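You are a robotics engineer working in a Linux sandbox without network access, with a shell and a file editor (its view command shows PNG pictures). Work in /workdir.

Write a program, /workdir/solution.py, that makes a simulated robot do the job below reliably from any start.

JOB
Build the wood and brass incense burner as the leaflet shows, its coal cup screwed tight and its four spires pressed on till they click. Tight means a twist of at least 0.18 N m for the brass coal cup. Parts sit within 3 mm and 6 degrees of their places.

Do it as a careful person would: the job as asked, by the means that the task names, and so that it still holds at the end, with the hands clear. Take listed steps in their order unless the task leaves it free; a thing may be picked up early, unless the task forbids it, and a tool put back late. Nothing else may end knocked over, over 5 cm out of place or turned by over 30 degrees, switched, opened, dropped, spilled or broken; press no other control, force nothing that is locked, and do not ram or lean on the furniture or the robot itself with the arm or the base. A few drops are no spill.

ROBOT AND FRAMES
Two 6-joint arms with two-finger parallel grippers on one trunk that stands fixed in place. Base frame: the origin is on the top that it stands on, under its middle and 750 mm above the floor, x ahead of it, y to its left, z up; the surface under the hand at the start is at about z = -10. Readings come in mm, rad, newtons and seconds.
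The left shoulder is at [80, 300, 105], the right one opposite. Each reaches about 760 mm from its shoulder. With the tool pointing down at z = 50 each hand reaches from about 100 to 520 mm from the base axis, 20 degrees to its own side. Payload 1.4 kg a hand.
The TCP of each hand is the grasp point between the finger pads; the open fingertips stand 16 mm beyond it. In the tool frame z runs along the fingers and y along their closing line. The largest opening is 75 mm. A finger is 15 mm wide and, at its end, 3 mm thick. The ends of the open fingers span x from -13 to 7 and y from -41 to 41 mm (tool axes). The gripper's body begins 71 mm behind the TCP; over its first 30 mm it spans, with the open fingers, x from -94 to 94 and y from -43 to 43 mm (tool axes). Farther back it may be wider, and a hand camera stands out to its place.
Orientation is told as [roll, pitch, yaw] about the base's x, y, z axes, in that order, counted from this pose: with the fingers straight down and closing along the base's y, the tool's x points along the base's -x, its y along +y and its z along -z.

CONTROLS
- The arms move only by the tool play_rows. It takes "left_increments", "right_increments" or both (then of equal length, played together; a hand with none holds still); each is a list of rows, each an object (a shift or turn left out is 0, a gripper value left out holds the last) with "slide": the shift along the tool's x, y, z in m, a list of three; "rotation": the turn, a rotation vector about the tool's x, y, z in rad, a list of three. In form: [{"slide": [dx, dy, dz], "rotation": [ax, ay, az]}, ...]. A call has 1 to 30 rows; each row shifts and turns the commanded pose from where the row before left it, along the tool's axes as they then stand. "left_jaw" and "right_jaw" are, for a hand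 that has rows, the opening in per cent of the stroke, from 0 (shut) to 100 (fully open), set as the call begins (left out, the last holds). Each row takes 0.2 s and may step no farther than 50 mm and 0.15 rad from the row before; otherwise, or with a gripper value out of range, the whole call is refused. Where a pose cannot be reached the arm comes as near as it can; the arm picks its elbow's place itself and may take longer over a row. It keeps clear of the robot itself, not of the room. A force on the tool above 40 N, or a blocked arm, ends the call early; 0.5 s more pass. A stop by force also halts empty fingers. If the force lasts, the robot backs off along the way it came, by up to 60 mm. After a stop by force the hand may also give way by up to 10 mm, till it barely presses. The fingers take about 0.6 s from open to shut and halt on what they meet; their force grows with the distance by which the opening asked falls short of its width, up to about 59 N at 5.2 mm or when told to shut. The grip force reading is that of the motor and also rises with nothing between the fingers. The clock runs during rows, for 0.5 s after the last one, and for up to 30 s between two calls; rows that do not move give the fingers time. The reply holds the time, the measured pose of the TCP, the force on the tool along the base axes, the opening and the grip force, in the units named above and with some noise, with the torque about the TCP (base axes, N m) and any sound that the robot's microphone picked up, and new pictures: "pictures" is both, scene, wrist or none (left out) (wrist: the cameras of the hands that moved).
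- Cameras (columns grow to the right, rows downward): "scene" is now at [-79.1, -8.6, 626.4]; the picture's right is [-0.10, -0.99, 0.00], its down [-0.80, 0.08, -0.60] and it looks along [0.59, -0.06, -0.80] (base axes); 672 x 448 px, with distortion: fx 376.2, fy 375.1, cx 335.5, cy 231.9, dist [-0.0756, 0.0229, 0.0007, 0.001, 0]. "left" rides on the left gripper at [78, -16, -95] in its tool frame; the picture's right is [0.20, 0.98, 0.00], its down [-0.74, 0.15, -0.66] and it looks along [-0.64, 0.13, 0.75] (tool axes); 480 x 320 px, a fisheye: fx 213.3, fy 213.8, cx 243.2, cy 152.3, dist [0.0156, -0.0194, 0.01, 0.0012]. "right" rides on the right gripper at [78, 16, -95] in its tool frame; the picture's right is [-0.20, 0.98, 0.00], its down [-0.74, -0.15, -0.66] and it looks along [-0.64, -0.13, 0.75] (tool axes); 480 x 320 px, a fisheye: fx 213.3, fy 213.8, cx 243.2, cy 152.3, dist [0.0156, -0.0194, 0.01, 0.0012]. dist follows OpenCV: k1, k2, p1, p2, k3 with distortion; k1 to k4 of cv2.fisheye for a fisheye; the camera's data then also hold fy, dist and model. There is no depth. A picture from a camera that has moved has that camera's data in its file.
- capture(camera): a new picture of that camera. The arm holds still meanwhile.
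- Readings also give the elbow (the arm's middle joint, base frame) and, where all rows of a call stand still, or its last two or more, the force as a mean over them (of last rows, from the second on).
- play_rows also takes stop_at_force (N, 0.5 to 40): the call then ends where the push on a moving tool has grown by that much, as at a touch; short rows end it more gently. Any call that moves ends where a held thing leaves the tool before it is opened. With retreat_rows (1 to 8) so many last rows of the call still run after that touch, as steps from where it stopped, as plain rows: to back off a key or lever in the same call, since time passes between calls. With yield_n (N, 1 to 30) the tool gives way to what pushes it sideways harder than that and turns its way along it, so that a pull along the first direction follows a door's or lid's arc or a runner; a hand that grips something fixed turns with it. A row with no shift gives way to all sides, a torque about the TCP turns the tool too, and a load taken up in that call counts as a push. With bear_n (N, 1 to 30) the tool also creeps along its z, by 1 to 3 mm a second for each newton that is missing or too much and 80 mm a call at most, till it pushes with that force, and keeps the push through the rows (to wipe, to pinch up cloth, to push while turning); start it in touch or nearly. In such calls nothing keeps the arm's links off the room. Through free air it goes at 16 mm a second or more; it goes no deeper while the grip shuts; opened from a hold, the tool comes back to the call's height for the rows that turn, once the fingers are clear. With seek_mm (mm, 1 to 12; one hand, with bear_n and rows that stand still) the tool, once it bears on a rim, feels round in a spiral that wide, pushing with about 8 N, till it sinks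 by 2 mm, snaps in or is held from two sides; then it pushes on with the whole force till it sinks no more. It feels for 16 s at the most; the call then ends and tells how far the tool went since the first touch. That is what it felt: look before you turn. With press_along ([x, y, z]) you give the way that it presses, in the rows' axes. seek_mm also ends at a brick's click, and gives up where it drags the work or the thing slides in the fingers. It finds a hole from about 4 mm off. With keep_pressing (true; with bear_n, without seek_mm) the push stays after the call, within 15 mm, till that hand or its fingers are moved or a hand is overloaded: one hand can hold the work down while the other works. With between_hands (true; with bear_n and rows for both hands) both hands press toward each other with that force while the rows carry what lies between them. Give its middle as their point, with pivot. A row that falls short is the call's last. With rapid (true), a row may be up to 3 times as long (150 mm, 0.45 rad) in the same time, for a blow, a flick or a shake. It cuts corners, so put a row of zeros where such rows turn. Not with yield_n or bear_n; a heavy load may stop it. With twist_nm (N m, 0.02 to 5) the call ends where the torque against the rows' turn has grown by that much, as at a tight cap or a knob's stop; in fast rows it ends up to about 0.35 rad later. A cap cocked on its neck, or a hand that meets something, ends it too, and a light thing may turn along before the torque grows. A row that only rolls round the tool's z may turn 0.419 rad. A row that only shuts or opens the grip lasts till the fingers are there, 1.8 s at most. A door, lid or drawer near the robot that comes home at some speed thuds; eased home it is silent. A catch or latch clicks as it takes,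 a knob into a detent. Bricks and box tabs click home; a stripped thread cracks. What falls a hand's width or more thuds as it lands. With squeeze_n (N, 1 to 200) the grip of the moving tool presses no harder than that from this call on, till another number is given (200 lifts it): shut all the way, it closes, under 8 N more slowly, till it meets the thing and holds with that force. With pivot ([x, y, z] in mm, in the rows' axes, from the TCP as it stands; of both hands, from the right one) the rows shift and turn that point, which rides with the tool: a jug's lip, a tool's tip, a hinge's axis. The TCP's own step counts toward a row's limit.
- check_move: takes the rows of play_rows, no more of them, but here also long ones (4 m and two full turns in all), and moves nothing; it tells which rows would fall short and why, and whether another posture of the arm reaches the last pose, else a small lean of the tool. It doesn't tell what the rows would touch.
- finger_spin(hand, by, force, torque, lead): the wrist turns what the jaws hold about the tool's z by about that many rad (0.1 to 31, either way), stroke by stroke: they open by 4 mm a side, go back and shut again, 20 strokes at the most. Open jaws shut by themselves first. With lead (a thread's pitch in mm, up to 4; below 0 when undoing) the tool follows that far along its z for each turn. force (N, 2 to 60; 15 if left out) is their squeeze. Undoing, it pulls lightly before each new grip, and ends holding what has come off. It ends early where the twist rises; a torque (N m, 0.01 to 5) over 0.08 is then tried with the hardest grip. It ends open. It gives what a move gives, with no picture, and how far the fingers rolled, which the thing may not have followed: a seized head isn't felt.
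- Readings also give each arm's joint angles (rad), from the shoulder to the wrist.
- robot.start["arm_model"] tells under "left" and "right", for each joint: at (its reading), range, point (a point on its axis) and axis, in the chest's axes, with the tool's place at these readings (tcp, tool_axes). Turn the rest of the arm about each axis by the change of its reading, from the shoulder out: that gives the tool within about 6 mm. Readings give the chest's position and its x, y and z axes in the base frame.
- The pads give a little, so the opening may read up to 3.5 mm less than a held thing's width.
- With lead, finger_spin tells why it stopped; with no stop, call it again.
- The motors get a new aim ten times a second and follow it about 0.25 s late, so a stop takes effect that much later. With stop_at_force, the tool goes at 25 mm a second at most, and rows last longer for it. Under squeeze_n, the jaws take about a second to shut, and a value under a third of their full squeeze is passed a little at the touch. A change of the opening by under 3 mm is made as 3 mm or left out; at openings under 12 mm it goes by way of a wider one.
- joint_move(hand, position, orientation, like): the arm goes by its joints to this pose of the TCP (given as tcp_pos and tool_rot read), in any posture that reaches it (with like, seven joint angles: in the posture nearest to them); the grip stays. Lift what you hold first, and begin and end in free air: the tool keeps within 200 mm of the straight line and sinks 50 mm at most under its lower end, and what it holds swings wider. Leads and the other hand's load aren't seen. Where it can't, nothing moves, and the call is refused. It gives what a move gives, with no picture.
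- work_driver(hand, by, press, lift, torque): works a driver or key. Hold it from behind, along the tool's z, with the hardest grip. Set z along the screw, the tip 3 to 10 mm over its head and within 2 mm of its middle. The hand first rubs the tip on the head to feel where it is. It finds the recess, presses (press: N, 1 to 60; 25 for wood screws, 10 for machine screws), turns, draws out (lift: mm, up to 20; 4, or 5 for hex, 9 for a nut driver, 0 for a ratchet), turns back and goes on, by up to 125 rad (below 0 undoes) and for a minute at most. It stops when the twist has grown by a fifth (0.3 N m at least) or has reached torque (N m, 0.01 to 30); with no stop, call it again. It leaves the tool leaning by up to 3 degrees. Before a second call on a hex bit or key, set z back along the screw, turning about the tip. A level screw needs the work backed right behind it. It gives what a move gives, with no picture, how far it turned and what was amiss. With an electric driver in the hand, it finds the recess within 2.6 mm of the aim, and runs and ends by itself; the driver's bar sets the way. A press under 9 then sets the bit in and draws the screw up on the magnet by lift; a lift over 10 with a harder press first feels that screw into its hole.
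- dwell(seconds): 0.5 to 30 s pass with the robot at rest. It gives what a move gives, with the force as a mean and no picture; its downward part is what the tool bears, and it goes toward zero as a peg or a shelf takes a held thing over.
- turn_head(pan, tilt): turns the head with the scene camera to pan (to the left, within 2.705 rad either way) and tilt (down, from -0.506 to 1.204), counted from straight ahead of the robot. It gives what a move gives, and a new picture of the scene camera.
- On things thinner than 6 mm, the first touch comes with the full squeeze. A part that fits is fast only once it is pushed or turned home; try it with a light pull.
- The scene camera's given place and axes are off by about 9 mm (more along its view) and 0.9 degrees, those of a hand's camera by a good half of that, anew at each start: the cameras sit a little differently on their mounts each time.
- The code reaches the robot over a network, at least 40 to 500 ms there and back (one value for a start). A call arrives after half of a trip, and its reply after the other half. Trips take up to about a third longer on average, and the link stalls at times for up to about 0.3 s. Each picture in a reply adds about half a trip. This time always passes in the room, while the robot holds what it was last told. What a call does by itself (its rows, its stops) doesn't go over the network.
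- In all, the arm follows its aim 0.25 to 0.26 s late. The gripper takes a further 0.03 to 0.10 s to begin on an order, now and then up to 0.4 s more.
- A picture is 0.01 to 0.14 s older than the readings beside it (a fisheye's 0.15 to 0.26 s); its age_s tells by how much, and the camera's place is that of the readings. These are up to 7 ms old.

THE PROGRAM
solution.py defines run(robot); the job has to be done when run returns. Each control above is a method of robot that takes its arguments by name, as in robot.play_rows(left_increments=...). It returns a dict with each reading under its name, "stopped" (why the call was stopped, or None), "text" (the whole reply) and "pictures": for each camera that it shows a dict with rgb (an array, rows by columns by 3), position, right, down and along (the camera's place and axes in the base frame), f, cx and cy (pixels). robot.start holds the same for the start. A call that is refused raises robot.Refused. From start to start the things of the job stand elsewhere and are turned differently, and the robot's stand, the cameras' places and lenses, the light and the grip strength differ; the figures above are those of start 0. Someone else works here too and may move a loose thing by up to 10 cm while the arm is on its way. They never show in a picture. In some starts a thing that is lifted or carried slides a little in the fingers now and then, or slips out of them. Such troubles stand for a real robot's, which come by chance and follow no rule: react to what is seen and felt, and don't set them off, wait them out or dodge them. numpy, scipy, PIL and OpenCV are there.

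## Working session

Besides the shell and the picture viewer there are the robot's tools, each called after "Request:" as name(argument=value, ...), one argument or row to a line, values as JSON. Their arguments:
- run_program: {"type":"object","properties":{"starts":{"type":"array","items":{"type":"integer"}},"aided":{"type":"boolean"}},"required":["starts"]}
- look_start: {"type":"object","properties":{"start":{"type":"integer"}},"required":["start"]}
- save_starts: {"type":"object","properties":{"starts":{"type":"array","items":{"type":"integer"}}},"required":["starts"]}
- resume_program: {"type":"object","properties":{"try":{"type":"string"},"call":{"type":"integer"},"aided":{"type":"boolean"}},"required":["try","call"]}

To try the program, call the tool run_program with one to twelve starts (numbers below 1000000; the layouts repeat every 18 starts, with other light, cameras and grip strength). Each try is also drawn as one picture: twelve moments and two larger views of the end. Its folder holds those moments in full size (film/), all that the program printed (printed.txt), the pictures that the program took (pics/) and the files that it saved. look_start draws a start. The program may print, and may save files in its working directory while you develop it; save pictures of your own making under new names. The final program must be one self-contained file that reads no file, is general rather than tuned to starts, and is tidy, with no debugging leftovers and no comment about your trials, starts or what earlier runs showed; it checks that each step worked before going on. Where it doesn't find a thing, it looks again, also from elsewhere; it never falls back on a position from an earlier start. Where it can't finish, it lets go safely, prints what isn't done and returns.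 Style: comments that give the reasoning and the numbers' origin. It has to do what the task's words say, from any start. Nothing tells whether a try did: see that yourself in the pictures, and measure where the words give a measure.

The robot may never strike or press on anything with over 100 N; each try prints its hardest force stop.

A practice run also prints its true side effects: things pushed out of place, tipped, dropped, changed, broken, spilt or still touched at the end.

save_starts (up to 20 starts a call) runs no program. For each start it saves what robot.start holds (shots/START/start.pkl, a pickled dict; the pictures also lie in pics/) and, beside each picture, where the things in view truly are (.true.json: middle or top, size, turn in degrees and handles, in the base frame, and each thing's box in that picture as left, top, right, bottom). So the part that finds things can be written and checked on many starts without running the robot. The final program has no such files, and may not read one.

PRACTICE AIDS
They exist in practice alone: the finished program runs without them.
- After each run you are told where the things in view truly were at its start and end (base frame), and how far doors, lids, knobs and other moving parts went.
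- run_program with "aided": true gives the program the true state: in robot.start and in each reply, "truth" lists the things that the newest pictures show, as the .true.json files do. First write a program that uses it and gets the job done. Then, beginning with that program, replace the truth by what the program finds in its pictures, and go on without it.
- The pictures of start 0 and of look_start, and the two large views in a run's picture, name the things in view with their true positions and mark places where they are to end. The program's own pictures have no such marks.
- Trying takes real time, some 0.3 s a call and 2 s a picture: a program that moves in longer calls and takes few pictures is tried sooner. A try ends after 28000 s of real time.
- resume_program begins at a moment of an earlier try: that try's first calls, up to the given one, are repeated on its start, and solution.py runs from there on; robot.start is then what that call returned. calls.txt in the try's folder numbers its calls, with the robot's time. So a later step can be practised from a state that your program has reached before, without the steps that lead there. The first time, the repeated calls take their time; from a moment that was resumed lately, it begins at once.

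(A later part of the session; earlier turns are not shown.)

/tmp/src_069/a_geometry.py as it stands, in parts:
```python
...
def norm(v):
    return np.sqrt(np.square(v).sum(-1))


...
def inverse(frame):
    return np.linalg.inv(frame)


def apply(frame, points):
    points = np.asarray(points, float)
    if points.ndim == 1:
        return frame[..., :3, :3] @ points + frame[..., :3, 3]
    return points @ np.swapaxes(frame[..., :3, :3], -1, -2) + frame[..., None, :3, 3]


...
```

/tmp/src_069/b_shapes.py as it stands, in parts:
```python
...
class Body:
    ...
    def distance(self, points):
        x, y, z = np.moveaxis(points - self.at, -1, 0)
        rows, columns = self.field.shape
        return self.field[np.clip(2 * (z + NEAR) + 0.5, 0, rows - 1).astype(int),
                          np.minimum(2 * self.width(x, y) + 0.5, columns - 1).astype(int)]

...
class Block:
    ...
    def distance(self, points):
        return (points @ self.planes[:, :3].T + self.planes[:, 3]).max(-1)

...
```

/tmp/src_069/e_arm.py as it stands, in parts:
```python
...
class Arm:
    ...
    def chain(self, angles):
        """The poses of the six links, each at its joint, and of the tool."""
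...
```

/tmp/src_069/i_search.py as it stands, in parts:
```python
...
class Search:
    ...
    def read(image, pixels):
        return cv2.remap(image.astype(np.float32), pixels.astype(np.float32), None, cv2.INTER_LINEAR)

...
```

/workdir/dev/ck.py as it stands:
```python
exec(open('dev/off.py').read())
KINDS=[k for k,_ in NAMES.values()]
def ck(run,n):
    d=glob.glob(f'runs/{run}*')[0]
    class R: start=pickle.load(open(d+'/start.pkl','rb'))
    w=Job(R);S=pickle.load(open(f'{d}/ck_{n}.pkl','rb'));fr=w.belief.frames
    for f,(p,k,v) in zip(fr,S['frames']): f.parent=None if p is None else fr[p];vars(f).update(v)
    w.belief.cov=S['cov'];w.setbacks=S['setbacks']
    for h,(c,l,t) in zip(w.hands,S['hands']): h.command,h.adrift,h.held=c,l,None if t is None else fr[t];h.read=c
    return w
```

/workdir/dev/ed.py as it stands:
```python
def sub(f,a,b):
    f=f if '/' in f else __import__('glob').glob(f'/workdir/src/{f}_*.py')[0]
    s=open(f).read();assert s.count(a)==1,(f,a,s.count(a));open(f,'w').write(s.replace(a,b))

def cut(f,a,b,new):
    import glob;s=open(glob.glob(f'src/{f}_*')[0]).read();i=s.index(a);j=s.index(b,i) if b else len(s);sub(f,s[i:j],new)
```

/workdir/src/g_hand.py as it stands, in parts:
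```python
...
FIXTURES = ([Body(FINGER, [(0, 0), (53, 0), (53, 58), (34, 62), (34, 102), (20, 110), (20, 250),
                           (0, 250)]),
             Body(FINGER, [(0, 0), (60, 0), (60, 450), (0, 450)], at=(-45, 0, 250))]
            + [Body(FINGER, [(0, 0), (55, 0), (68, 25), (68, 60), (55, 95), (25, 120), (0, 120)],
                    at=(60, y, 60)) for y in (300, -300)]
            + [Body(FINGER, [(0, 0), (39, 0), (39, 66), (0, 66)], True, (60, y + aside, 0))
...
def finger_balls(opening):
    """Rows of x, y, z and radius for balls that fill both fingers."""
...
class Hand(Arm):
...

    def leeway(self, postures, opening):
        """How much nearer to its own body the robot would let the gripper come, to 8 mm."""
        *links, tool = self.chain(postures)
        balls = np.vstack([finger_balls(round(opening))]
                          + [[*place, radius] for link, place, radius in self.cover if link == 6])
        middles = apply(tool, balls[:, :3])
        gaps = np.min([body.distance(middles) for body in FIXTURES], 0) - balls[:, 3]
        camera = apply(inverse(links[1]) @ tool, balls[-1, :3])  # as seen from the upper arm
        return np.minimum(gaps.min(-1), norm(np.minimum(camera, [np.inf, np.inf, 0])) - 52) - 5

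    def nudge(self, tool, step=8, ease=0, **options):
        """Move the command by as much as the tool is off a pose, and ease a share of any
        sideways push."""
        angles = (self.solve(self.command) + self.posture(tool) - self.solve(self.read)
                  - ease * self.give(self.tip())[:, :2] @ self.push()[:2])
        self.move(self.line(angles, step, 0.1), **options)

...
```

```bash
cd /workdir && cat src/j_plan.py; cat dev/t1.py; cat dev/tplan.py
```

```text
# --------------------------------------------------------------------------------------
# Planning: which hand takes a thing how, so that it can also put it where it is to go.
# Costs are about 1 for an awkward but sound choice, and infinite for an impossible one.
# --------------------------------------------------------------------------------------

def wide(kind, hold):
    """The opening in which a hand comes to a thing and leaves it."""
    return min(kind.span(hold) + (12 if kind is SPIRE else 18), 75)


def backed(tools, distance):
    """Tools drawn back, half along the fingers and half upward: the grasp stays in view."""
    return shifted(tools, distance * unit(UP - tools[..., :3, 2]))


def awkwardness(world, hand, stages, thing, opening=75, caution=1):
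    """The cost of each of some alternatives, given the tool's poses (stages x alternatives).

    A plan is made with caution, so that it still holds when things are seen better."""
    postures = hand.posture(np.array(stages))
    # The joints' true stops lie 0.035 rad beyond the ends that the robot keeps its readings to.
    spare = np.minimum(room(postures), room(postures + hand.linkage.bend(postures)) + 0.02).min(0)
    costs = np.full(len(spare), np.inf)
    able = spare > 0.01 + 0.03 * caution
    if able.any():
        postures = postures[:, able]
        gap = world.clearance(hand, postures, opening, [thing]).min(0)
        stretch = np.maximum(1 - postures[0, :, 2], 0)  # a straight arm is soft and inexact
        balks = sum(2 * np.exp(-norm(postures - other).min(0) / 0.3) for other in hand.balked)
        costs[able] = (3 * np.exp(-spare[able] / 0.07) + postures[0, :, 4:] ** 2 @ [0.4, 0.08]
                       + np.where(gap > 1.5 * caution - 0.5, 6 * np.exp(-gap / 4), np.inf)
                       + stretch + caution * balks)
    # After setbacks chance has a say, so that the same failing choice is not made for ever.
    return costs + 0.3 * caution * min(world.setbacks, 4) * world.dice.random(len(costs))


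def grips(kind, frame, cramped):
    """The ways to hold a thing that rests in a pose: its own pose (which end counts as its
    top), the grip, the tool's poses that give that grip, and its cost."""
    ends = [frame, frame @ kind.reversal] if kind in (PILLAR, SPINDLE) else [frame]
    for end in ends:
        if lean(end) < 20 * DEG:
            for hold, cost in kind.grips:
                yield end, hold, spun(end, kind.spins) @ hold, cost
        elif lean(end) < 150 * DEG and not kind.body.square:
            # Where room is short, the hand may lean aside, or take a spire by base and tip.
            skews = range(0, 360, 90 if cramped and kind is SPIRE else 180)
            rolls = np.array([0, 13, -13] if cramped else [0]) * DEG
            for skew, tilt, roll in itertools.product(skews, range(-52, 53, 13), rolls):
                endwise = skew % 180 > 0
                point = kind.body.middle if endwise else UP * kind.hold
                # The fingertips, 16 mm past the TCP and 11 wide, stay 1.5 mm over the table.
                height = apply(kind.resting(lean(end) / DEG, 0), point)[2] - 1.5
                height -= 5.5 * abs(np.sin(tilt * DEG)) + (kind.width / 2 + 3) * abs(roll)
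                depth = max(kind.depth, 16 - height / np.cos(tilt * DEG))
                axes = turn(Z, bearing(end[:3, 2]) + skew * DEG) @ turn(X, roll)
                tool = grip(apply(end, point), depth, tilt, axes)
                if depth < 14:
                    yield end, inverse(end) @ tool, tool[None], (tilt / 40) ** 2 + 2 * endwise + 8 * abs(roll)


def takings(world, hand, thing, hold, tools, caution=1):
    stages = [tools, backed(tools, 20), backed(tools, 50), shifted(tools, 25 * UP)]
    return awkwardness(world, hand, stages, thing, wide(thing.kind, hold), caution)


class Goal:
    """Seats on a base, in every spin, of which any will do for a kind of thing."""

    def __init__(self, kind, base, seats):
        self.base, self.travel = base, kind.travel if isinstance(base, Thing) else 5
        self.seats = np.concatenate([spun(seat, kind.spins) for seat in seats])


def puttings(world, hand, thing, hold, goal, caution=1):
    """The cost of putting a thing, held in some grip, into each seat of a goal."""
    seats = goal.base.pose @ goal.seats
    tools = seats @ hold
    above = shifted(tools, (goal.travel + 12) * UP)
    stages = [tools, backed(tools, 20), backed(tools, 45), above]
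    costs = awkwardness(world, hand, stages, thing, wide(thing.kind, hold), caution)
    if goal.base is not world.table and thing.kind.span(hold) != thing.kind.width:
        costs[:] = np.inf  # a pad covers its hole
    if np.isfinite(costs).any():  # the hand's camera should see where the thing goes in
        mouths = seats[:, :3, 3] + (goal.travel + 3) * UP
        sight = np.linspace(mouths, (above @ hand.camera.local)[:, :3, 3], 20)[2:14]
        costs += 0.7 * (world.gaps(sight, [thing]).min(0) < 4)
        if thing.kind is CUP and goal.base is not world.table:  # it needs room to be turned
            costs += 6 / (costs < costs.min() + 1.5).sum()
    return costs


Way = collections.namedtuple('Way', 'cost thing hand end tool goal', defaults=[np.inf] + [None] * 5)


def cheapest(ways):
    return min(ways, key=lambda way: way.cost, default=Way())


def ways_to_take(world, thing, frame, cramped=False):
    """All ways to take a thing from a pose, the best first."""
    ways = []
    for hand, (end, hold, tools, cost) in itertools.product(world.hands, grips(thing.kind, frame, cramped)):
        costs = cost + takings(world, hand, thing, hold, tools)
        if np.isfinite(costs.min()):
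            ways.append(Way(costs.min(), thing, hand, end, tools[costs.argmin()]))
    return sorted(ways, key=lambda way: way.cost)


def best_way(world, ways, goal):
    """Of some ways to take a thing, the best for bringing it straight to a goal."""
    best = Way()
    for way in ways:
        if way.cost < best.cost:
            costs = puttings(world, way.hand, way.thing, inverse(way.end) @ way.tool, goal)
            best = cheapest([best, way._replace(cost=way.cost + costs.min(), goal=goal)])
    return best


def direct_way(world, thing, goal):
    return best_way(world, ways_to_take(world, thing, thing.pose), goal)


def free_spots(world, thing):
    """Poses in which a thing can rest on the table between the arms, the best places first."""
    kind = thing.kind
    places = np.array([[x, y, 0] for x in range(200, 461, 35) for y in range(-175, 176, 35)])
    disc = np.vstack([ring(share * kind.body.extent, 0, 0, 8) for share in (0.2, 0.6, 1)])
    free = world.gaps(apply(world.table.pose, places[:, None] + disc), [thing]).min(1)
    for _ in range(4):
        best = (np.minimum(free, 45) - norm(places - [290, 0, 0]) / 20).argmax()
        if free[best] < 15:
            break
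        place = places[best]
        free[norm(places - place) < 90] = -np.inf
        if kind in (PILLAR, SPIRE):  # these stand too unsteadily
            yield from (pose(place + kind.radius * UP, turn(Z, SPINS[::3]) @ turn(Y, np.pi / 2))
                        @ pose(-kind.body.middle))
        else:
            yield from pose(place, turn(Z, SPINS[:6 if kind.body.square else 1:2]))


def any_way(world, things, goal):
    """The best way for one of some things to a goal, or to a spot from which it can go on."""
    best = cheapest(direct_way(world, thing, goal) for thing in things)
    detour = 3.0  # setting down and taking up again is worth avoiding
    for thing in things:
        ways = ways_to_take(world, thing, thing.pose, True) if best.cost > detour + 2.5 else []
        best = cheapest([best, best_way(world, ways, goal)])
        for spot in free_spots(world, thing):
            if not ways or best.cost < ways[0].cost + detour + 2.5:
                break
            first = best_way(world, ways[:20], Goal(thing.kind, world.table, [spot]))
            if first.cost + detour < best.cost:
                second = best_way(world, ways_to_take(world, thing, world.table.pose @ spot), goal)
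                best = cheapest([best, first._replace(cost=first.cost + detour + second.cost)])
        if best.hand:
            break
    return best


def plan(world, things, goal):
    """If there is no way, go nearer to the robot's body: it keeps clear of that by itself."""
    for need in (0, 6, 12):
        world.daring = need + 2 * min(world.setbacks, 4)
        way = any_way(world, things, goal)
        if way.hand:
            break
    return way


def way_to_shove(world, thing):
    """The best stroke of the shut fingertips, from one pose of the tool to an end, that pushes
    a hemmed-in thing some 45 mm towards the open."""
    skin, ways = apply(thing.pose, thing.kind.skin), []
    under = np.r_[thing.middle[:2], world.table.pose[2, 3]]
    for ahead in turn(Z, SPINS)[..., X]:
        path = skin + np.outer([0, 15, 30, 45], ahead)[:, None]
        gaps = np.min([world.gaps(path, [thing])]
                      + [body.distance(path) for body in FIXTURES], (0, 2))
        if gaps.min() < min(gaps[0], 0) - 4:  # it may graze along a wall, but not run into it
            continue
        gain = min(gaps[-1], 30) / 8 + ahead @ unit([300, 0, 0] - under)
        behind = 12 - ((skin - under) @ ahead).min()
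        stroke = (behind + 35) * ahead
        for hand, tilt in itertools.product(world.hands, (-40, -20, 0, 20, 40)):
            start = under - behind * ahead + (3 + 5.5 * abs(np.sin(tilt * DEG))) * UP
            tools = grip(start, 16, tilt, turn(Z, SPINS[::2]))
            stages = [tools, backed(tools, 50), shifted(tools, stroke / 2), shifted(tools, stroke)]
            costs = awkwardness(world, hand, stages, thing, 0) + (tilt / 40) ** 2 - gain
            if np.isfinite(costs.min()):
                tool = tools[costs.argmin()]
                ways.append(Way(costs.min(), thing, hand, shifted(tool, stroke), tool))
    return cheapest(ways)


exec(open('dev/ck.py').read())
np.set_printoptions(precision=2,suppress=True,linewidth=200)
w=ck('071_start119',332)
def arm(h,q):
    *links,tool=h.chain(q)
    G=np.array([[b.distance(apply(links[l],[p]))[0]-r for b in FIXTURES] for l,p,r in ARM_BALLS if l in(2,3)])
    i=np.unravel_index(G.argmin(),G.shape);return round(G.min()),tuple(map(int,i))
def grp(h,q):
    tool=h.chain(q)[-1];balls = np.vstack([finger_balls(round(h.opening))]+ [[*place, radius] for link, place, radius in h.cover if link == 6])
    G=np.array([b.distance(apply(tool,balls[:,:3]))-balls[:,3] for b in FIXTURES]);i=np.unravel_index(G.argmin(),G.shape);return round(G.min()),int(i[0]),balls[i[1],:3].round().astype(int)
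seen=[];ok=[]
for d in sorted(glob.glob('runs/07[18]*')+glob.glob('runs/066*')+glob.glob('runs/055_start76')):
    rec=pickle.load(open(d+'/rec.pkl','rb'))
    for n,(name,kw,r) in enumerate(rec):
        if name!='play_rows': continue
        h=w.hands['right_increments' in kw];h.hear(r);q=h.solve(h.read)
        t=[str(r[k]) for k in r if 'out of reach' in k]
        if t and 'body' in t[0]:
            if any(norm(q-p)<.15 for p in seen): continue
            seen.append(q);print(d[5:],n,h.name[0],q,h.read[:3,3].round(),h.leeway(q,h.opening).round(),grp(h,q),arm(h,q))
        elif not t and h.read[0,3]<170: ok.append(arm(h,q))
print(sorted(set(ok))[:12])
exec(open('dev/off.py').read())
np.set_printoptions(precision=0)
def setup(s,rng=None):
    w=Job(Rb(s));T=[]
    A={t['name']:t for t in truth(s)};B={t['name']:t for t in truth(s%18)};k=next(k for k in('incense burner foot','incense burner head','pillar holder') if k in A and k in B);w.sh=np.subtract(A[k]['centre'],B[k]['centre'])
    for f in sorted(glob.glob(f'shots/{s}/pics/*.true.json'))+sorted(glob.glob(f'shots/{s%18}/pics/*.true.json')):
        for t in json.load(open(f))['things']:
            if f'/{s}/' not in f: t['centre']=t['centre']+w.sh
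            if t['name'] in NAMES and not any(norm(np.subtract(t['centre'],u['centre']))<3 for u in T): T.append(t)
    z=[truepose(t)[2,3] for t in T if t['name']=='incense burner foot'][0];w.table.local=pose([0,0,z])
    for t in T:
        k=NAMES[t['name']][0];th=next(x for x in w.all(k) if not x.parent);th.put(w.table,inverse(w.table.pose)@truepose(t),variances(1,1))
    for p,seat in zip(w.all(PILLAR),HOLDER_SEATS): w.seat(p,w.all(HOLDER)[0],seat)
    def go(h,q):
        h.command=h.read=h.chain(q)[-1];h.linkage.follow()
    for h in w.hands: go(h,PARKED)
    out=w.out=[];w.stats=[]
    def travel(h,goal,opening=None):
        if goal is not PARKED: w.park(w.hands[h is w.hands[0]])
        op=max(h.opening,opening or 0);t0=time.time();way=w.route(h,goal,op);t0=time.time()-t0
        P=np.array([h.command]+h.sweep(way,8,.03));Q=h.solve(P);skin=apply(h.held.local,h.held.kind.skin) if h.held else None
        g=w.clearance(h,Q,op,[h.held],skin);d=np.minimum(norm(P[:,:3,3]-P[0,:3,3]),norm(P[:,:3,3]-P[-1,:3,3]))
        w.stats.append((len(way),t0,g[d>40].min(initial=99),g[d>100].min(initial=99),g.min()-min(g[0],g[-1])));go(h,goal)
    def take(way):
        h,t=way.hand,way.thing;out.append(f"{t.kind.name.split()[-1][:4]}{h.name[0].upper()}{way.cost:.1f}{'T' if way.goal.base is w.table else ''}")
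        if norm(way.end[:3,3]-t.pose[:3,3])>1: t.restate(t.kind.reversal)
        travel(h,h.posture(backed(way.tool,50)),wide(t.kind,inverse(t.pose)@way.tool));go(h,h.posture(way.tool));t.attach(h.tool);h.held=t;h.opening=t.kind.span(inverse(t.local));out[-1]+='e'*int(h.opening!=t.kind.width)
    def lift(h,goal): go(h,h.posture(shifted(h.tool.pose,25*UP)))
    def place(h,goal):
        t=h.held;c=puttings(w,h,t,inverse(t.local),goal,0)
        if np.isinf(c.min()): raise Mishap('put')
        seat=goal.seats[c.argmin()];tool=goal.base.pose@seat@inverse(t.local);travel(h,h.posture(shifted(tool,(goal.travel+15)*UP)));go(h,h.posture(tool));return seat
    def let_go(h,t): h.opening=wide(t.kind,t.sees(h.tool));go(h,h.posture(backed(h.tool.pose,45)));return True
    def screw(h,cup,hold):
        tool=lambda a:spun(cup.pose,a)@hold;angles=np.arange(-18,19)*10*DEG
        costs=awkwardness(w,h,[tool(angles),shifted(tool(angles),8*UP)],cup,caution=0);runs=ndimage.label((costs<max(2.5,costs[18]+1))|(angles==0))[0];out.append(f'({np.ptp(angles[runs==runs[18]])/DEG:.0f})')
    w.travel,w.take,w.lift,w.place,w.let_go,w.screw=travel,take,lift,place,let_go,screw
    w.press=lambda *a:out.append('!');w.take_stock=w.disengage=w.inspect=lambda:None
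    def find(t):
        if not t.known:
            out.append('NO '+t.kind.name);t.put(w.table,inverse(w.table.pose)@t.local if t.local[:2,3].any() else next(free_spots(w,t)),variances(1,1))
    w.find=find
    return w
if __name__=='__main__':
  import io
  for s in sys.argv[1:]:
    w=setup(int(s));t0=time.time();b=io.StringIO()
    try:
        with contextlib.redirect_stdout(b): w.build()
    except Failure as e: w.out.append('FAIL '+str(e))
    S=np.array(w.stats);print(s,w.sh,f'legs {S[:,0].mean():.1f} t {S[:,1].max():.1f} gaps',S[:,2:].min(0),end=' ')
    print(f'{time.time()-t0:.0f}s',w.all(FOOT)[0].middle[:2],*w.out[:40],set(b.getvalue().split('\n'))-{''} or '',flush=True)
```

```bash
cd /workdir && time python3 dev/t1.py 2>&1 | tail -40
```

```text
055_start76 163 r [ 1.74 -0.12  2.17  1.33  0.08  0.69] [  51. -157.   79.] 12.0 (17, 9, array([ 3, 20, 14])) (-28, (6, 0))
055_start76 177 l [-1.72  0.45  1.57  0.85  0.14 -1.8 ] [  57. -160.   70.] 6.0 (11, 9, array([ 3, 20, 14])) (-43, (2, 1))
055_start76 182 l [-1.84  0.48  1.49  1.01  0.37 -1.7 ] [  45. -142.   90.] 26.0 (31, 0, array([-86, -38, -63])) (-78, (2, 1))
055_start76 198 r [ 1.76 -0.13  2.08  1.38 -0.15  0.77] [  83. -132.  107.] 14.0 (20, 0, array([-78, -22, -82])) (-46, (6, 1))
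055_start76 208 l [-1.83  0.54  1.49  0.98  0.62 -1.47] [  78. -142.   96.] 29.0 (34, 9, array([-5, 20, 14])) (-81, (2, 1))
055_start76 218 r [ 1.79 -0.16  2.09  1.34 -0.09  0.63] [  65. -131.  106.] 10.0 (14, 0, array([-86, -38, -63])) (-48, (6, 1))
055_start76 244 l [-1.81  0.43  1.64  0.72  0.37 -1.73] [  53. -166.   83.] 4.0 (9, 9, array([-5, 20, 14])) (-67, (3, 1))
055_start76 263 r [ 2.02  0.04  2.22  1.32 -0.13  0.76] [  50. -160.   60.] 14.0 (19, 9, array([ 3, 10, 14])) (-36, (4, 1))
066_start110 399 r [ 1.94 -0.21  2.07  1.38  0.02 -0.27] [  -8. -166.  116.] 11.0 (16, 1, array([ -44,    0, -125])) (-50, (6, 1))
066_start110 400 r [ 2.05 -0.2   2.11  1.37  0.04 -0.38] [ -28. -182.  107.] 21.0 (26, 1, array([ -44,    0, -125])) (-36, (6, 1))
066_start110 409 l [-1.81  0.32  1.61  0.49  0.27  0.44] [ -31. -174.  121.] 15.0 (20, 1, array([ -44,    0, -125])) (-74, (3, 1))
066_start110 431 l [-1.92  0.61  0.81  1.4   0.52 -1.83] [  11. -189.  233.] 16.0 (21, 1, array([-86, -58, -63])) (-97, (2, 1))
066_start110 575 r [ 1.94  0.67  0.64  1.46  0.39 -1.24] [-203.  101.  233.] 25.0 (30, 1, array([ -44,    0, -125])) (-94, (2, 1))
066_start114 452 r [ 0.42 -0.82  2.14  1.21  0.24  0.31] [ 188. -215.  183.] 10.0 (15, 3, array([  85,   17, -105])) (46, (0, 1))
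071_start119 327 r [ 1.93  0.73  0.54  1.47  0.38 -1.12] [-201.  114.  227.] 36.0 (41, 1, array([ -44,    0, -125])) (-96, (2, 1))
071_start128 605 l [-0.78  0.3   2.19  1.37 -0.05  0.13] [124. 217.  46.] 1.0 (6, 4, array([  3, -15,  14])) (46, (0, 1))
078_start76 32 r [ 1.48 -0.12  2.23  1.31  0.14 -0.36] [  34. -172.   78.] 3.0 (8, 9, array([  3, -17,  14])) (28, (6, 0))
078_start76 39 r [ 1.51 -0.05  2.35  1.11  0.15 -0.38] [  27. -171.   33.] 4.0 (9, 9, array([  3, -17,  14])) (21, (6, 0))
078_start76 58 r [ 1.79 -0.16  2.13  1.42 -0.23  0.98] [  99. -142.  110.] 30.0 (35, 1, array([ -44,    0, -125])) (-40, (6, 1))
078_start76 71 r [ 1.26 -0.24  2.33  1.31  0.21 -0.65] [  35. -178.   78.] -8.0 (-3, 9, array([  3, -17,  14])) (46, (0, 1))
[(-96, (2, 1)), (-95, (2, 1)), (-93, (2, 1)), (-92, (2, 1)), (-88, (2, 1)), (-82, (2, 1)), (-81, (2, 1)), (-80, (2, 1)), (-74, (3, 1)), (-68, (3, 1)), (-67, (3, 1)), (-49, (6, 1))]
real	0m4.021s
user	0m3.584s
sys	0m0.527s
```

```bash
cd /workdir && cat src/e_arm.py src/k_survey.py
```

```text
# --------------------------------------------------------------------------------------
# The arms: their kinematics, and the calls that move them.
# --------------------------------------------------------------------------------------

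# From robot.start["arm_model"]: each joint's axis, its angle at zero, and the next link.
JOINTS = [(Z, 0, (20, 0, 0)), (Y, 0, (0, 0, 264)), (Y, -np.pi / 2, (245, 0, 60)),
          (Y, -np.pi / 2, (0, 0, -74)), (X, 0, (0, 0, 0)), (Z, 0, (-44, 0, -166.3))]
# The joints' ranges. The elbow is straight at 0.24, where the arm would lose its way.
LOWEST = np.array([-2.58, -1.535, 0.42, -1.535, -1.535, -2.059])
HIGHEST = np.array([2.58, 2.059, 3.054, 1.535, 1.535, 2.059])
# N mm for each radian that a joint is held off its command, as pressing on the table shows.
STIFFNESS = np.array([78, 78, 78, 10, 10, 10]) * 1e3
ROW_UNITS = np.repeat([1000, 1], 3)


def room(postures):
    """How far postures are from the nearest end of a joint."""
    return np.minimum(postures - LOWEST, HIGHEST - postures).min(-1)


class Mishap(Exception):
    """A step did not go as it should, and has to be taken up anew."""


class Failure(Exception):
    """The job cannot be finished."""


class Arm:
    """One arm in the terms of its motors' readings."""

    def __init__(self, link, name, side):
        self.link, self.name, self.side = link, name, side
        self.base = np.array([60.0, 300.0 * side, 105.0])
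        self.hear(link.reply)
        self.command = self.read  # rows add up on the commanded pose, which no reading tells
        self.adrift = True  # so it is only roughly known at first, and after a stop
        self.balked = []  # the postures in which it has stopped short

    def hear(self, reply):
        axes = Rotation.from_euler('xyz', reply[self.name + '_tool_rot']).as_matrix() @ DOWN
        self.read = pose(reply[self.name + '_tcp_pos'], axes)
        self.load = np.r_[reply[self.name + '_wrist_force'],
                          1e3 * np.array(reply[self.name + '_wrist_torque'])]
        self.opening = reply[self.name + '_grip_width']

    def chain(self, angles):
        """The poses of the six links, each at its joint, and of the tool."""
        angles = np.asarray(angles, float)
        place, axes, frames = self.base, np.eye(3), []
        for number, (axis, zero, link) in enumerate(JOINTS):
            axes = axes @ turn(axis, angles[..., number] + zero)
            frames.append(pose(place, axes))
            place = place + axes @ np.array(link, float)
        return frames + [pose(place, axes @ DOWN)]

    def solve(self, tool):
        """The joint angles, elbow up. Out of reach, the elbow comes out straight."""
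        axes = tool[..., :3, :3] @ DOWN
        wrist = tool[..., :3, 3] - axes @ np.array(JOINTS[5][2]) - self.base
        first = bearing(wrist)
        rest = turn(Z, -first) @ axes
        pitch = np.arctan2(rest[..., 0, 2], rest[..., 2, 2])
        out = norm(wrist[..., :2]) - JOINTS[0][2][0] - JOINTS[3][2][2] * np.sin(pitch)
        high = wrist[..., 2] - JOINTS[3][2][2] * np.cos(pitch)
        upper, fore = norm(JOINTS[1][2]), norm(JOINTS[2][2])
        bend = np.arccos(np.clip((out ** 2 + high ** 2 - upper ** 2 - fore ** 2)
                                 / (2 * upper * fore), -1, 1))
        shoulder = np.arctan2(out, high) - np.arctan2(fore * np.sin(bend),
                                                      upper + fore * np.cos(bend))
        elbow = bend + np.arcsin(JOINTS[2][2][2] / fore)
        return np.stack([first, shoulder, elbow, pitch + np.pi - shoulder - elbow,
                         -np.arcsin(np.clip(rest[..., 1, 2], -1, 1)),
                         np.arctan2(rest[..., 1, 0], rest[..., 1, 1])], -1)

    def jacobian(self, angles):
        """The tool's shift and turn along the base axes (rows) for each joint (columns)."""
        *links, tool = self.chain(angles)
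        axes = np.array([link[:3, joint[0]] for link, joint in zip(links, JOINTS)])
        return np.c_[np.cross(axes, tool[:3, 3] - np.array(links)[:, :3, 3]), axes].T

    def lag(self):
        return self.solve(self.command) - self.solve(self.read)

    def give(self, point=(0, 0, 0), angles=None):
        """The joints' lag (rows) for each force and torque that a point of the tool exerts."""
        angles = self.solve(self.read) if angles is None else angles
        shift = adjoint(pose(-self.chain(angles)[-1][:3, :3] @ point))
        return (shift @ self.jacobian(angles) / STIFFNESS).T

    def recall(self):
        """After a call that ended early, the load tells where the command has been left."""
        self.command = self.chain(self.solve(self.read) - self.give() @ self.load)[-1]
        self.adrift = True

    def anchor(self):
        """In free air, a joint_move to the commanded pose makes sure of it again. That control
        falls short near the joints' ends."""
        if room(self.solve(self.command)) > 0.15:
            angles = Rotation.from_matrix(self.command[:3, :3] @ DOWN).as_euler('xyz')
            with contextlib.suppress(Mishap):
                self.link.call('joint_move', hand=self.name, position=self.command[:3, 3].tolist(),
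                               orientation=angles.tolist(),
                               like=self.link.reply[self.name + '_joint angles'])
                self.adrift = False

    def play(self, poses=(), opening=None, still=0, **options):
        """Command these poses, one a row. Returns why the arm stopped short, or None."""
        poses = [*poses] + [self.command, *poses][-1:] * still
        if opening is not None:
            options[self.name + '_jaw'] = float(np.clip(opening / 0.75, 0, 100))
        for first in range(0, len(poses), 30):
            rows = options[self.name + '_increments'] = []
            command = self.command
            for aim in poses[first:first + 30]:
                # The robot takes four decimals; the next row makes up for the rounding.
                step = (motion(command, aim) / ROW_UNITS).round(4)
                rows.append({'slide': step[:3].tolist(), 'rotation': step[3:].tolist()})
                command = nudged(command, step * ROW_UNITS)
            reply = self.link.call('play_rows', **options)
            self.command = command
            trouble = reply['stopped'] or next(
                (reply[key] for key in reply if 'out of reach' in key), None)
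            if trouble:
                self.balked.append(self.solve(self.read))
                self.recall()
                if 'now the measured one' in trouble:
                    self.command, self.adrift = self.read, False
                return str(trouble)
        return None

    def move(self, poses=(), **options):
        trouble = self.play(poses, **options)
        if trouble:
            raise Mishap(f'the {self.name} arm stopped: {trouble}')

    def line(self, posture, step, angle):
        """Poses along a straight way from the commanded pose, at most a step and an angle apart."""
        end = self.chain(np.clip(posture, LOWEST - 0.1 * np.eye(6)[2], HIGHEST))[-1]
        way = motion(self.command, end)
        count = int(max(norm(way[:3]) / step, norm(way[3:]) / angle)) + 1
        return [between(self.command, end, (i + 1) / count) for i in range(count)]

    def sweep(self, postures, step=40, angle=0.13):
        """Poses through joint postures, easing off at each so that the soft arm does not swing."""
        poses, start = [], self.solve(self.command)
        for end in postures:
            for count in itertools.count(1):
                shares = (1 - np.cos(np.linspace(0, np.pi, count + 1))) / 2
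                way = self.chain(start + shares[:, None] * (end - start))[-1]
                steps = inverse(way[:-1]) @ way[1:]
                if norm(steps[:, :3, 3]).max() < step and norm(rotvec(steps[:, :3, :3])).max() < angle:
                    break
            poses, start = poses + list(way[1:]), end
        return poses


# --------------------------------------------------------------------------------------
# Looking round for the things, at the start and whenever one is not where it was.
# --------------------------------------------------------------------------------------

PANS = (0, 0.75, -0.75)  # with a tilt of 0.95 rad these views cover all that the arms reach
TOUR = [(250, 0)] + [(x, y * side) for side in (1, -1) for x, y in
                     ((450, 130), (250, 280), (430, 450), (220, 560), (0, 520), (80, 130))]
# A pillar that has hopped in its socket may stick there on the end of its tenon, leaning.
WEDGED = np.concatenate([pose((TENON - 3) * UP, turn(Z, SPINS[::step]) @ turn(Y, tilt * DEG))
                         for tilt, step in ((11, 3), (21, 2))])


class Survey(World):

    def vacant(self, thing, base, seats):
        """The seats on a base that no other thing of the same kind has taken."""
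        taken = [base.sees(other)[:2, 3] for other in self.all(thing.kind)
                 if other.parent is base and other is not thing]
        return [seat for seat in seats if all(norm(seat[:2, 3] - place) > 15 for place in taken)]

    def seat(self, thing, base, seat):
        thing.put(base, seat, variances([0.4, 0.4, 1], 0.3 if thing.kind is PILLAR else 1))
        thing.slack = variances(2, 3)

    def scan(self, hand=None):
        """Take a picture, and look in it for the things whose places are not known."""
        view, camera = self.picture(hand)
        self.see_all(view, camera, self.around(camera.pose[:3, 3], 300 if hand else np.inf))
        leaflet, = self.all(LEAFLET)
        if not hand and not leaflet.known:
            Search(self, view, camera).find_leaflet(leaflet)
        Search(self, view, camera).find_parts()
        for thing in self.stock:
            if hand and thing.kind in SEATS and not thing.parent:
                self.try_seats(view, camera, thing)

    def try_seats(self, view, camera, thing):
        """What has got away from the fingers may have dropped into a seat."""
        for kind, seats in [SEATS[thing.kind]] + [(HOLDER, HOLDER_SEATS)] * (thing.kind is PILLAR):
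            base, = self.all(kind)
            for seat in self.vacant(thing, base, seats) if base in view.confirmed else ():
                last = thing.local
                self.seat(thing, base, seat)
                if thing.kind is PILLAR:
                    self.orient(view, camera, thing, WEDGED, variances([1, 1, 2], 4))
                if (self.see(view, camera, thing) or 0) > 0.6 + 0.05 * thing.missed(thing.middle):
                    return
                thing.parent, thing.local = None, last

    def face(self, pan):
        self.call('turn_head', pan=float(pan), tilt=0.95)

    def hover(self, place, hands=None):
        """Bring a free hand's camera to some 270 mm from a place. Returns that hand."""
        choices = []
        for hand, tilt in itertools.product(hands or self.hands, (-35, -15, 5, 22, 40)):
            tools = (pose(place, turn(Z, SPINS)) @ grip(0 * UP, 0, tilt)
                     @ pose(1.2 * hand.camera.local[:3, 3]))
            costs = awkwardness(self, hand, [tools], None) + (np.inf if hand.held else 0)
            choices.append(Way(costs.min() + max(tilt, 0) / 20, hand=hand, tool=tools[costs.argmin()]))
        best = cheapest(choices)
        if np.isinf(best.cost):
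            raise Mishap('no hand can look there')
        self.travel(best.hand, best.hand.posture(best.tool), 75)
        return best.hand

    def close_views(self, thing):
        """Go through the views nearest at hand, each time giving the hand whose camera has it,
        or None for the scene camera."""
        yield from [hand for hand in self.hands if not hand.parked()] + [None]
        if thing.pose[:2, 3].any():  # it has been seen before: under that place, and on the burner
            burner = [other.middle for other in self.things if other.rides_on(*self.all(FOOT))]
            for place in [thing.middle * [1, 1, 0] + 60 * UP] + sorted(burner, key=UP.dot)[-1:]:
                with contextlib.suppress(Mishap):
                    yield self.hover(place)

    def wide_views(self):
        """Likewise through views of the whole table."""
        for hand in self.hands:
            self.park(hand)
        for pan in PANS:
            yield self.face(pan)
        for hand, swivel in itertools.product(self.hands, (1.0, -0.7)):  # parked arms hide a strip
            with contextlib.suppress(Mishap):
                self.travel(hand, PARKED + swivel * hand.side * np.eye(6)[0])
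                yield self.face(PANS[hand.side])
        for x, y in TOUR:
            with contextlib.suppress(Mishap):
                yield self.hover([x, y, 60])

    def find(self, thing):
        """Look from more and more places till a thing is found, then face the burner again."""
        if thing.known:
            return
        for _ in range(2):
            for hand in itertools.chain(self.close_views(thing), self.wide_views()):
                self.scan(hand)
                if thing.known:
                    return self.face(bearing(self.all(FOOT)[0].middle - self.eye.pose[:3, 3]))
            # It may have been knocked over, or taken for another part: all those are sought anew.
            thing.upset = True
            for other in self.stock:
                if other.parent is self.table and other.kind in SEATS:
                    other.lose()
        raise Failure(f'the {thing.kind.name} cannot be found')

    def take_stock(self):
        for hand in self.hands:
            # Nothing is known yet. Rearing at the shoulder takes a hand up and no farther out.
            hand.play(hand.sweep([hand.solve(hand.command) + [0, -0.5, 0.1, 0, 0, 0]]))
            self.park(hand)
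        (leaflet,), (holder,), (foot,) = map(self.all, (LEAFLET, HOLDER, FOOT))
        for pillar, seat in zip(self.all(PILLAR), HOLDER_SEATS):
            self.seat(pillar, holder, seat)  # each is looked at closely before it is taken
        for pan in PANS:
            if not leaflet.known:
                self.face(pan)
                Search(self, *self.picture()).find_leaflet(leaflet)
        for pan in PANS:
            if len(self.things) < len(self.stock):
                self.face(pan)
                Search(self, *self.picture()).find_parts()
        self.face(bearing(foot.middle - self.eye.pose[:3, 3]))
        # A hand may be 30 mm off its readings. It learns that from on high, over a large thing.
        for hand in self.hands:
            for thing in self.all(FOOT) + self.all(HEAD) + self.all(HOLDER):
                with contextlib.suppress(Mishap):
                    if thing.known and self.look(self.hover(thing.middle + 90 * UP, [hand]), [thing]):
                        break
```

```bash
cd /workdir && cp -r src /tmp/src_078 && cat > /tmp/e.py <<'EOF'
exec(open('dev/ed.py').read())
cut('g','    def leeway(','    def nudge(','''    def leeway(self, postures, opening):
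        """How much nearer to its own body the robot would let the arm come, to 8 mm."""
        links = self.chain(postures)
        balls = [ball for ball in self.cover if ball[0] > 1]
        tips = finger_balls(round(opening))
        middles = np.concatenate([apply(links[6], tips[:, :3])]
                                 + [apply(links[link], [place]) for link, place, _ in balls], -2)
        # The balls round the forearm are generous.
        radii = np.r_[tips[:, 3], [radius - 12 * (link < 6) for link, _, radius in balls]]
        gaps = np.min([body.distance(middles) for body in FIXTURES], 0) - radii
        camera = apply(inverse(links[1]) @ links[6], balls[-1][1])  # as seen from the upper arm
        return np.minimum(gaps.min(-1), norm(np.minimum(camera, [np.inf, np.inf, 0])) - 52) - 5

''')
EOF
python3 /tmp/e.py; cat dev/off.py | head -30; grep -n "def apply" -A12 src/a_geometry.py; (time python3 dev/tplan.py 2 6 7 15 1 3 4 5 > /tmp/tp1.txt 2>&1 &  python3 dev/tplan.py 1002 1006 1007 1010 1014 1015 1023 1005 > /tmp/tp2.txt 2>&1; wait); cat /tmp/tp1.txt /tmp/tp2.txt
```

```text
import sys,glob,pickle,json,time;sys.path.insert(0,'dev')
for f in sorted(glob.glob('src/*.py')): exec(compile(open(f).read(),f,'exec'))
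np.set_printoptions(precision=2,suppress=True,linewidth=190)
NAMES={'incense burner foot':(FOOT,75.3),'turned pillar':(PILLAR,43),'red middle spindle':(SPINDLE,32),'incense burner head':(HEAD,28.2),'pierced brass dome':(DOME,25),'brass coal cup':(CUP,27),'brass corner spire':(SPIRE,16.5),'pillar holder':(HOLDER,10),'leaflet':(LEAFLET,132.5),'tin of brass polish':(TIN,14)}
def truepose(t): return pose(t['centre'],turn(Z,t['yaw']*DEG)@turn(Y,t['tilt']*DEG))@pose([0,0,-NAMES[t['name']][1]])
def truth(s): return [t for t in json.load(open(f'shots/{s}/pics/000_scene.true.json'))['things'] if t['name'] in NAMES]
class Rb:
    def __init__(s,n): s.start=pickle.load(open(f'shots/{n}/start.pkl','rb'))
71:def apply(frame, points):
72-    points = np.asarray(points, float)
73-    if points.ndim == 1:
74-        return frame[..., :3, :3] @ points + frame[..., :3, 3]
75-    return points @ np.swapaxes(frame[..., :3, :3], -1, -2) + frame[..., None, :3, 3]
76-
77-
78-def shifted(frame, shift):
79-    return pose(frame[..., :3, 3] + shift, frame[..., :3, :3])
80-
81-
82-def spun(frame, angle):
83-    """The pose turned about its own z."""
2 [0. 0. 0.] legs 2.0 t 1.2 gaps [28. 34. -0.] 10s [ 429. -193.] spinR0.8 pillR0.1 pillR0.7 pillR0.4 pillR0.0 headR0.2 cupR1.1 (140) cupR1.3 (120) cupR1.5 (120) cupR1.7 (130) cupR1.9 (120) cupR2.0 (130) cupR1.9 (140) cupR1.8 (130) cupR2.1 (140) cupR1.6 (130) cupR1.9 (120) FAIL too many moves have failed {'Taking it up anew: the spire does not click.'}
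6 [0. 0. 0.] legs 1.8 t 2.2 gaps [17. 30. -1.] 9s [ 202. -214.] spinL0.8 pillR0.5 pillR1.9 pillL0.4 pillL0.3 headR5.3 cupR2.2 (90) cupL2.1 (110) cupL2.3 (110) cupL2.3 (110) cupL2.7 (90) cupL2.3 (90) cupL2.5 (110) cupL2.3 (90) cupL2.3 (90) cupL2.5 (110) cupL2.3 (90) FAIL too many moves have failed {'Taking it up anew: the spire does not click.'}
7 [0. 0. 0.] legs 2.1 t 0.9 gaps [23. 29. -4.] 9s [ 409. -376.] spinR0.1 pillR0.6 pillR0.1 pillR0.2 pillR0.3 headR0.3 cupR1.2 (120) cupR1.5 (130) cupR1.8 (130) cupR2.0 (130) cupR2.0 (130) cupR1.7 (130) cupR1.5 (120) cupR1.8 (140) cupR1.7 (130) cupR1.6 (120) cupR1.9 (140) FAIL too many moves have failed {'Taking it up anew: the spire does not click.'}
15 [0. 0. 0.] legs 1.8 t 1.3 gaps [25. 33. -1.] 10s [ 340. -177.] spinR0.1 pillR0.5 pillR0.1 pillR0.1 pillL0.3 headL0.2 cupR1.2 (130) cupR1.4 (140) cupR1.9 (130) cupR1.8 (140) cupR1.5 (130) cupR1.7 (140) cupR1.8 (130) cupR1.9 (140) cupR1.9 (140) cupR1.7 (130) cupR1.8 (140) FAIL too many moves have failed {'Taking it up anew: the spire does not click.'}
1 [0. 0. 0.] legs 1.3 t 0.3 gaps [21. 31. -1.] 7s [307. -35.] spinR0.1 pillL0.1 pillR0.1 pillR0.1 pillL0.0 headR0.2 cupR1.0 (130) cupL1.4 (120) cupR1.2 (130) cupL1.7 (130) cupR2.0 (130) cupR1.4 (130) cupR1.5 (130) cupL1.8 (130) cupL1.6 (140) cupL1.5 (120) cupR1.8 (130) FAIL too many moves have failed {'Taking it up anew: the spire does not click.'}
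3 [0. 0. 0.] legs 1.9 t 2.3 gaps [24. 34. -5.] 11s [ 400. -187.] spinR0.3 pillR0.2 pillR0.3 pillR0.2 pillR0.1 headR0.2 cupR1.2 (140) cupR1.4 (140) cupR1.6 (130) cupR2.1 (140) cupR1.7 (140) cupR1.6 (140) cupR2.0 (140) cupR1.8 (130) cupR1.5 (130) cupR1.6 (140) cupR1.7 (130) FAIL too many moves have failed {'Taking it up anew: the spire does not click.'}
4 [0. 0. 0.] legs 1.5 t 0.7 gaps [26. 29. -1.] 8s [ 284. -118.] spinL0.2 pillL0.6 pillR0.1 pillR0.1 pillL0.1 headR0.5 cupR1.0 (140) cupR1.5 (140) cupR1.6 (140) cupR1.5 (130) cupR2.0 (130) cupR1.7 (130) cupR1.9 (130) cupR2.0 (130) cupR1.8 (140) cupR1.5 (130) cupR1.9 (130) FAIL too many moves have failed {'Taking it up anew: the spire does not click.'}
5 [0. 0. 0.] legs 1.4 t 4.7 gaps [12. 30. -2.] 13s [258. -16.] NO spire spinL1.0 pillR0.4 pillL0.1 pillR0.1 pillR0.3 headR0.4 cupL2.6 (130) cupL1.5 (120) cupL1.7 (130) cupL1.9 (120) cupR2.0 (130) cupL1.7 (120) cupR1.8 (130) cupL1.8 (120) cupR1.9 (130) cupR1.8 (130) cupL1.6 (130) FAIL too many moves have failed {'Taking it up anew: the spire does not click.'}
1002 [0. 0. 3.] legs 1.5 t 1.9 gaps [21. 29. -0.] 9s [323. -90.] spinL0.2 pillR0.2 pillR0.3 pillR0.1 pillR0.1 headR0.4 cupR1.1 (140) cupR1.6 (130) cupL1.6 (110) cupR1.7 (140) cupR1.8 (130) cupR1.9 (130) cupL2.0 (110) cupR1.7 (140) cupR1.9 (130) cupR2.0 (130) cupR1.6 (140) FAIL too many moves have failed {'Taking it up anew: the spire does not click.'}
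1006 [ 0.  0. -2.] legs 1.4 t 0.3 gaps [22. 32. -7.] 6s [212. -26.] spinR0.1 pillL0.2 pillR0.1 pillR0.1 pillL0.1 headR0.2 cupR1.0 (140) cupR1.3 (140) cupR1.5 (130) cupR1.6 (140) cupR1.4 (140) cupL1.5 (140) cupR1.7 (130) cupR1.5 (140) cupR1.9 (140) cupR1.5 (140) cupR1.9 (140) FAIL too many moves have failed {'Taking it up anew: the spire does not click.'}
1007 [ 0.  0. -3.] legs 1.8 t 1.3 gaps [20. 33. -1.] 10s [ 297. -208.] spinR0.1 pillR0.3 pillR0.2 pillR0.1 pillR0.2 headR0.4 cupR1.3 (130) cupR1.9 (130) cupR2.0 (130) cupR1.9 (130) cupR2.3 (120) cupR1.9 (130) cupR2.2 (130) cupR2.1 (130) cupR2.0 (130) cupR2.2 (130) cupR2.1 (130) FAIL too many moves have failed {'Taking it up anew: the spire does not click.'}
1010 [-1. 50.  3.] legs 1.7 t 1.2 gaps [21. 36. -1.] 9s [ 428. -143.] spinL0.6 pillR0.2 pillR0.5 pillL0.6 pillR0.2 headR0.2 cupR1.2 (120) cupR1.5 (130) cupR1.8 (130) cupR1.8 (130) cupR2.0 (130) cupR1.8 (130) cupR2.0 (130) cupR1.9 (130) cupR2.0 (130) cupR1.9 (130) cupR1.9 (130) FAIL too many moves have failed {'Taking it up anew: the spire does not click.'}
1014 [  6. 100.   7.] legs 1.5 t 1.7 gaps [24. 31. -3.] 11s [ 208. -114.] spinL0.2 pillL0.6 pillR0.1 pillR0.2 pillL0.2 headR0.8 cupR1.3 (120) cupR1.7 (120) cupR1.8 (120) cupR1.7 (120) cupL1.8 (120) cupR2.0 (120) cupL2.2 (120) cupL1.9 (110) cupL1.9 (120) cupL1.9 (110) cupL2.1 (130) FAIL too many moves have failed {'Taking it up anew: the spire does not click.'}
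1015 [-100.  -49.    2.] legs 1.8 t 2.0 gaps [23. 36. -7.] 13s [ 309. -425.] spinR0.1 pillR0.2 pillR0.1 pillR0.3 pillR0.2 headR0.4 cupL4.4T cupR1.2 (130) cupR1.7 (130) cupR1.9 (130) cupR1.9 (130) cupR2.0 (130) cupR2.1 (130) cupR2.1 (130) cupR1.9 (130) cupR2.2 (130) cupR2.0 (130) cupR1.9 (130) FAIL too many moves have failed {'Taking it up anew: the spire does not click.'}
1023 [0. 0. 2.] legs 1.7 t 1.4 gaps [25. 38. -0.] 11s [ 340. -177.] spinR0.1 pillR0.5 pillR0.4 pillR0.1 pillL0.3 headL0.2 cupR1.2 (130) cupR1.6 (130) cupR1.8 (140) cupR1.9 (140) cupL2.0 (80) cupR1.5 (140) cupR1.8 (130) cupR1.9 (140) cupR1.8 (130) cupR1.8 (140) cupR2.4 (130) FAIL too many moves have failed {'Taking it up anew: the spire does not click.'}
1005 [0. 0. 3.] legs 1.7 t 1.5 gaps [26. 29. -2.] 10s [ 340. -177.] spinR0.1 pillR0.7 pillR0.1 pillR0.1 pillL0.3 headL0.2 cupR1.2 (130) cupR1.4 (130) cupR1.7 (140) cupR2.0 (140) cupR1.6 (130) cupR2.1 (130) cupR1.8 (140) cupR1.5 (140) cupR1.7 (140) cupR1.6 (130) cupR1.6 (140) FAIL too many moves have failed {'Taking it up anew: the spire does not click.'}
real	1m22.928s
user	1m22.241s
sys	0m0.091s
```

```bash
cd /workdir && sed -i "s/out.append(f'({np.ptp(angles\[runs==runs\[18\]\])\/DEG:.0f})')/&;cup.fitted=True/; s/w.press=lambda \*a:out.append('!');/w.press=lambda *a:(out.append('!'),setattr(w,'heard','snap'));/" dev/tplan.py && (python3 dev/tplan.py 2 6 7 15 3 5 8 9 > /tmp/tp1.txt 2>&1 &  python3 dev/tplan.py 10 11 12 13 14 16 17 0 > /tmp/tp2.txt 2>&1; wait); cat /tmp/tp1.txt /tmp/tp2.txt | sed 's/\[0. 0. 0.\] legs//; s/spir/s/g; s/pill/p/g'
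```

```text
2  2.0 t 2.0 gaps [21. 29. -0.] 23s [ 429. -193.] spinR0.8 pR0.1 pR0.7 pR0.4 pR0.0 headR0.2 cupR1.1 (140) sL1.3 sR3.0 ! sR1.3 sR3.0 ! sR1.7 sR2.3 ! sL2.1 sR3.0 ! domeR0.0 
6  2.0 t 2.1 gaps [17. 28. -1.] 21s [ 202. -214.] spinL0.8 pR0.5 pR1.9 pL0.4 pL0.3 headR5.3 cupR2.2 (90) sL1.8 sL3.3 ! sL1.9 sL3.9 ! sL2.8 ! sR5.3T sL1.8 sR3.3 ! domeR0.6 
7  1.9 t 2.5 gaps [23. 29. -4.] 20s [ 409. -376.] spinR0.1 pR0.6 pR0.1 pR0.2 pR0.3 headR0.3 cupR1.2 (120) sL1.2 sR3.1 ! sL1.2 sR3.1 ! sL1.5 sR3.0 ! sL1.8 sR3.1 ! domeR0.4 
15  1.9 t 2.4 gaps [21. 28. -1.] 21s [ 340. -177.] spinR0.1 pR0.5 pR0.1 pR0.1 pL0.3 headL0.2 cupR1.2 (130) sL1.2 sR3.0 ! sL1.2 sL3.0 ! sL4.3 sR2.9 ! sR5.8T sL1.4 sR2.8 ! domeR0.2 
3  1.8 t 2.3 gaps [24. 29. -5.] 22s [ 400. -187.] spinR0.3 pR0.2 pR0.3 pR0.2 pR0.1 headR0.2 cupR1.2 (140) sL1.2 sR3.1 ! sL1.3 sR2.4 ! sR1.5 sR3.0 ! sL5.0T sL1.7 sR3.0 ! domeR0.1 
5  1.9 t 4.7 gaps [12. 28. -8.] 20s [258. -16.] NO se spinL1.0 pR0.4 pL0.1 pR0.1 pR0.3 headR0.4 cupL2.6 (130) sL1.5 sL3.1 ! sL1.9 sL2.6 ! sR2.5 ! sR5.5 sR3.1 ! domeR0.1 
8  1.9 t 3.3 gaps [24. 28. -5.] 24s [389.  -7.] spinR0.1 pR0.2 pL0.1 pL0.1 pR0.0 headR0.2 cupL2.2 (130) sL1.2 sR2.2 ! sL1.3 sL2.3 ! sL1.6 sL3.1 ! sL5.1T sR1.6 sR3.1 ! domeR0.1 
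9  1.8 t 2.1 gaps [22. 29. -4.] 18s [376.  10.] spinR1.3 pL0.3 pR0.1 pR0.1 pL0.1 headR0.3 cupR1.3 (110) sL1.2 sL3.1 ! sL1.8 sR2.5 ! sR2.0 sL2.4 ! sL2.8 sR3.7 ! domeL0.2 
10  2.0 t 1.7 gaps [21. 28. -7.] 17s [402. 228.] spinL0.1 pL0.1 pL0.6 pL0.3 pL0.1 headL0.2 cupL1.0 (130) sL1.5 sL3.0 ! sL2.9 sL2.3 ! sL6.8Te sR1.3 sL3.0 ! sL3.3 sL3.0 ! domeL0.1 
11  1.8 t 1.3 gaps [ 21.  28. -12.] 19s [330. -54.] spinR0.1 pL0.2 pR0.6 pL0.7 pL0.0 headL0.1 cupR1.0 (120) sL1.6 sR2.6 ! sL3.4 sL2.3 ! sL4.9 sR2.9 ! sL7.2T sR1.9 sR3.0 ! domeR0.1 
12  1.9 t 2.0 gaps [11. 28. -9.] 22s [323. -90.] spinL0.2 pR0.2 pR0.3 pR0.1 pR0.1 headR0.4 cupR1.1 (140) sL1.3 sR3.0 ! sL1.7 sL2.6 ! sR1.9 sR3.1 ! sR7.3T sL2.0 sR3.0 ! domeR0.1 
13  1.8 t 2.5 gaps [22. 29. -1.] 20s [ 318. -120.] spinR0.6 pR0.5 pR0.1 pR0.1 pL0.0 headR0.2 cupR1.1 (140) sL1.2 sL2.3 ! sL1.3 sR2.9 ! sR1.7 sR3.0 ! sL4.7 sR2.4 ! domeR0.1 
14  2.0 t 2.9 gaps [24. 27. -4.] 22s [399.  91.] spinL0.1 pL0.6 pL0.1 pL0.2 pR0.3 headL0.2 cupL1.8 (130) sL1.7 sL2.3 ! sL2.9 sL3.1 ! sR3.0 sR2.3 ! sL7.6Te sL1.8 sL3.0 ! domeL0.1 
16  1.7 t 2.4 gaps [22. 32. -7.] 16s [212. -26.] spinR0.1 pL0.2 pR0.1 pR0.1 pL0.1 headR0.2 cupR1.0 (140) sL2.6 sR2.9 ! sL3.0 ! sR3.0 ! sL3.5 ! domeL0.1 
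17  2.2 t 4.3 gaps [21. 28. -1.] 25s [ 297. -208.] spinR0.1 pR0.3 pR0.2 pR0.1 pR0.2 headR0.4 cupR1.3 (130) sR1.9 sR3.1 ! sL2.5 sR3.4 ! sR2.5 sR3.2 ! sR3.5 ! domeR0.5 
0  1.8 t 2.4 gaps [22. 29. -7.] 20s [ 413. -102.] spinR0.1 pR0.5 pR0.1 pR0.1 pL0.1 headR0.2 cupR1.1 (130) sL1.2 sL2.5 ! sL1.3 sR3.3 ! sL1.8 sR2.8 ! sL2.6 sR2.5 ! domeR0.1 
```

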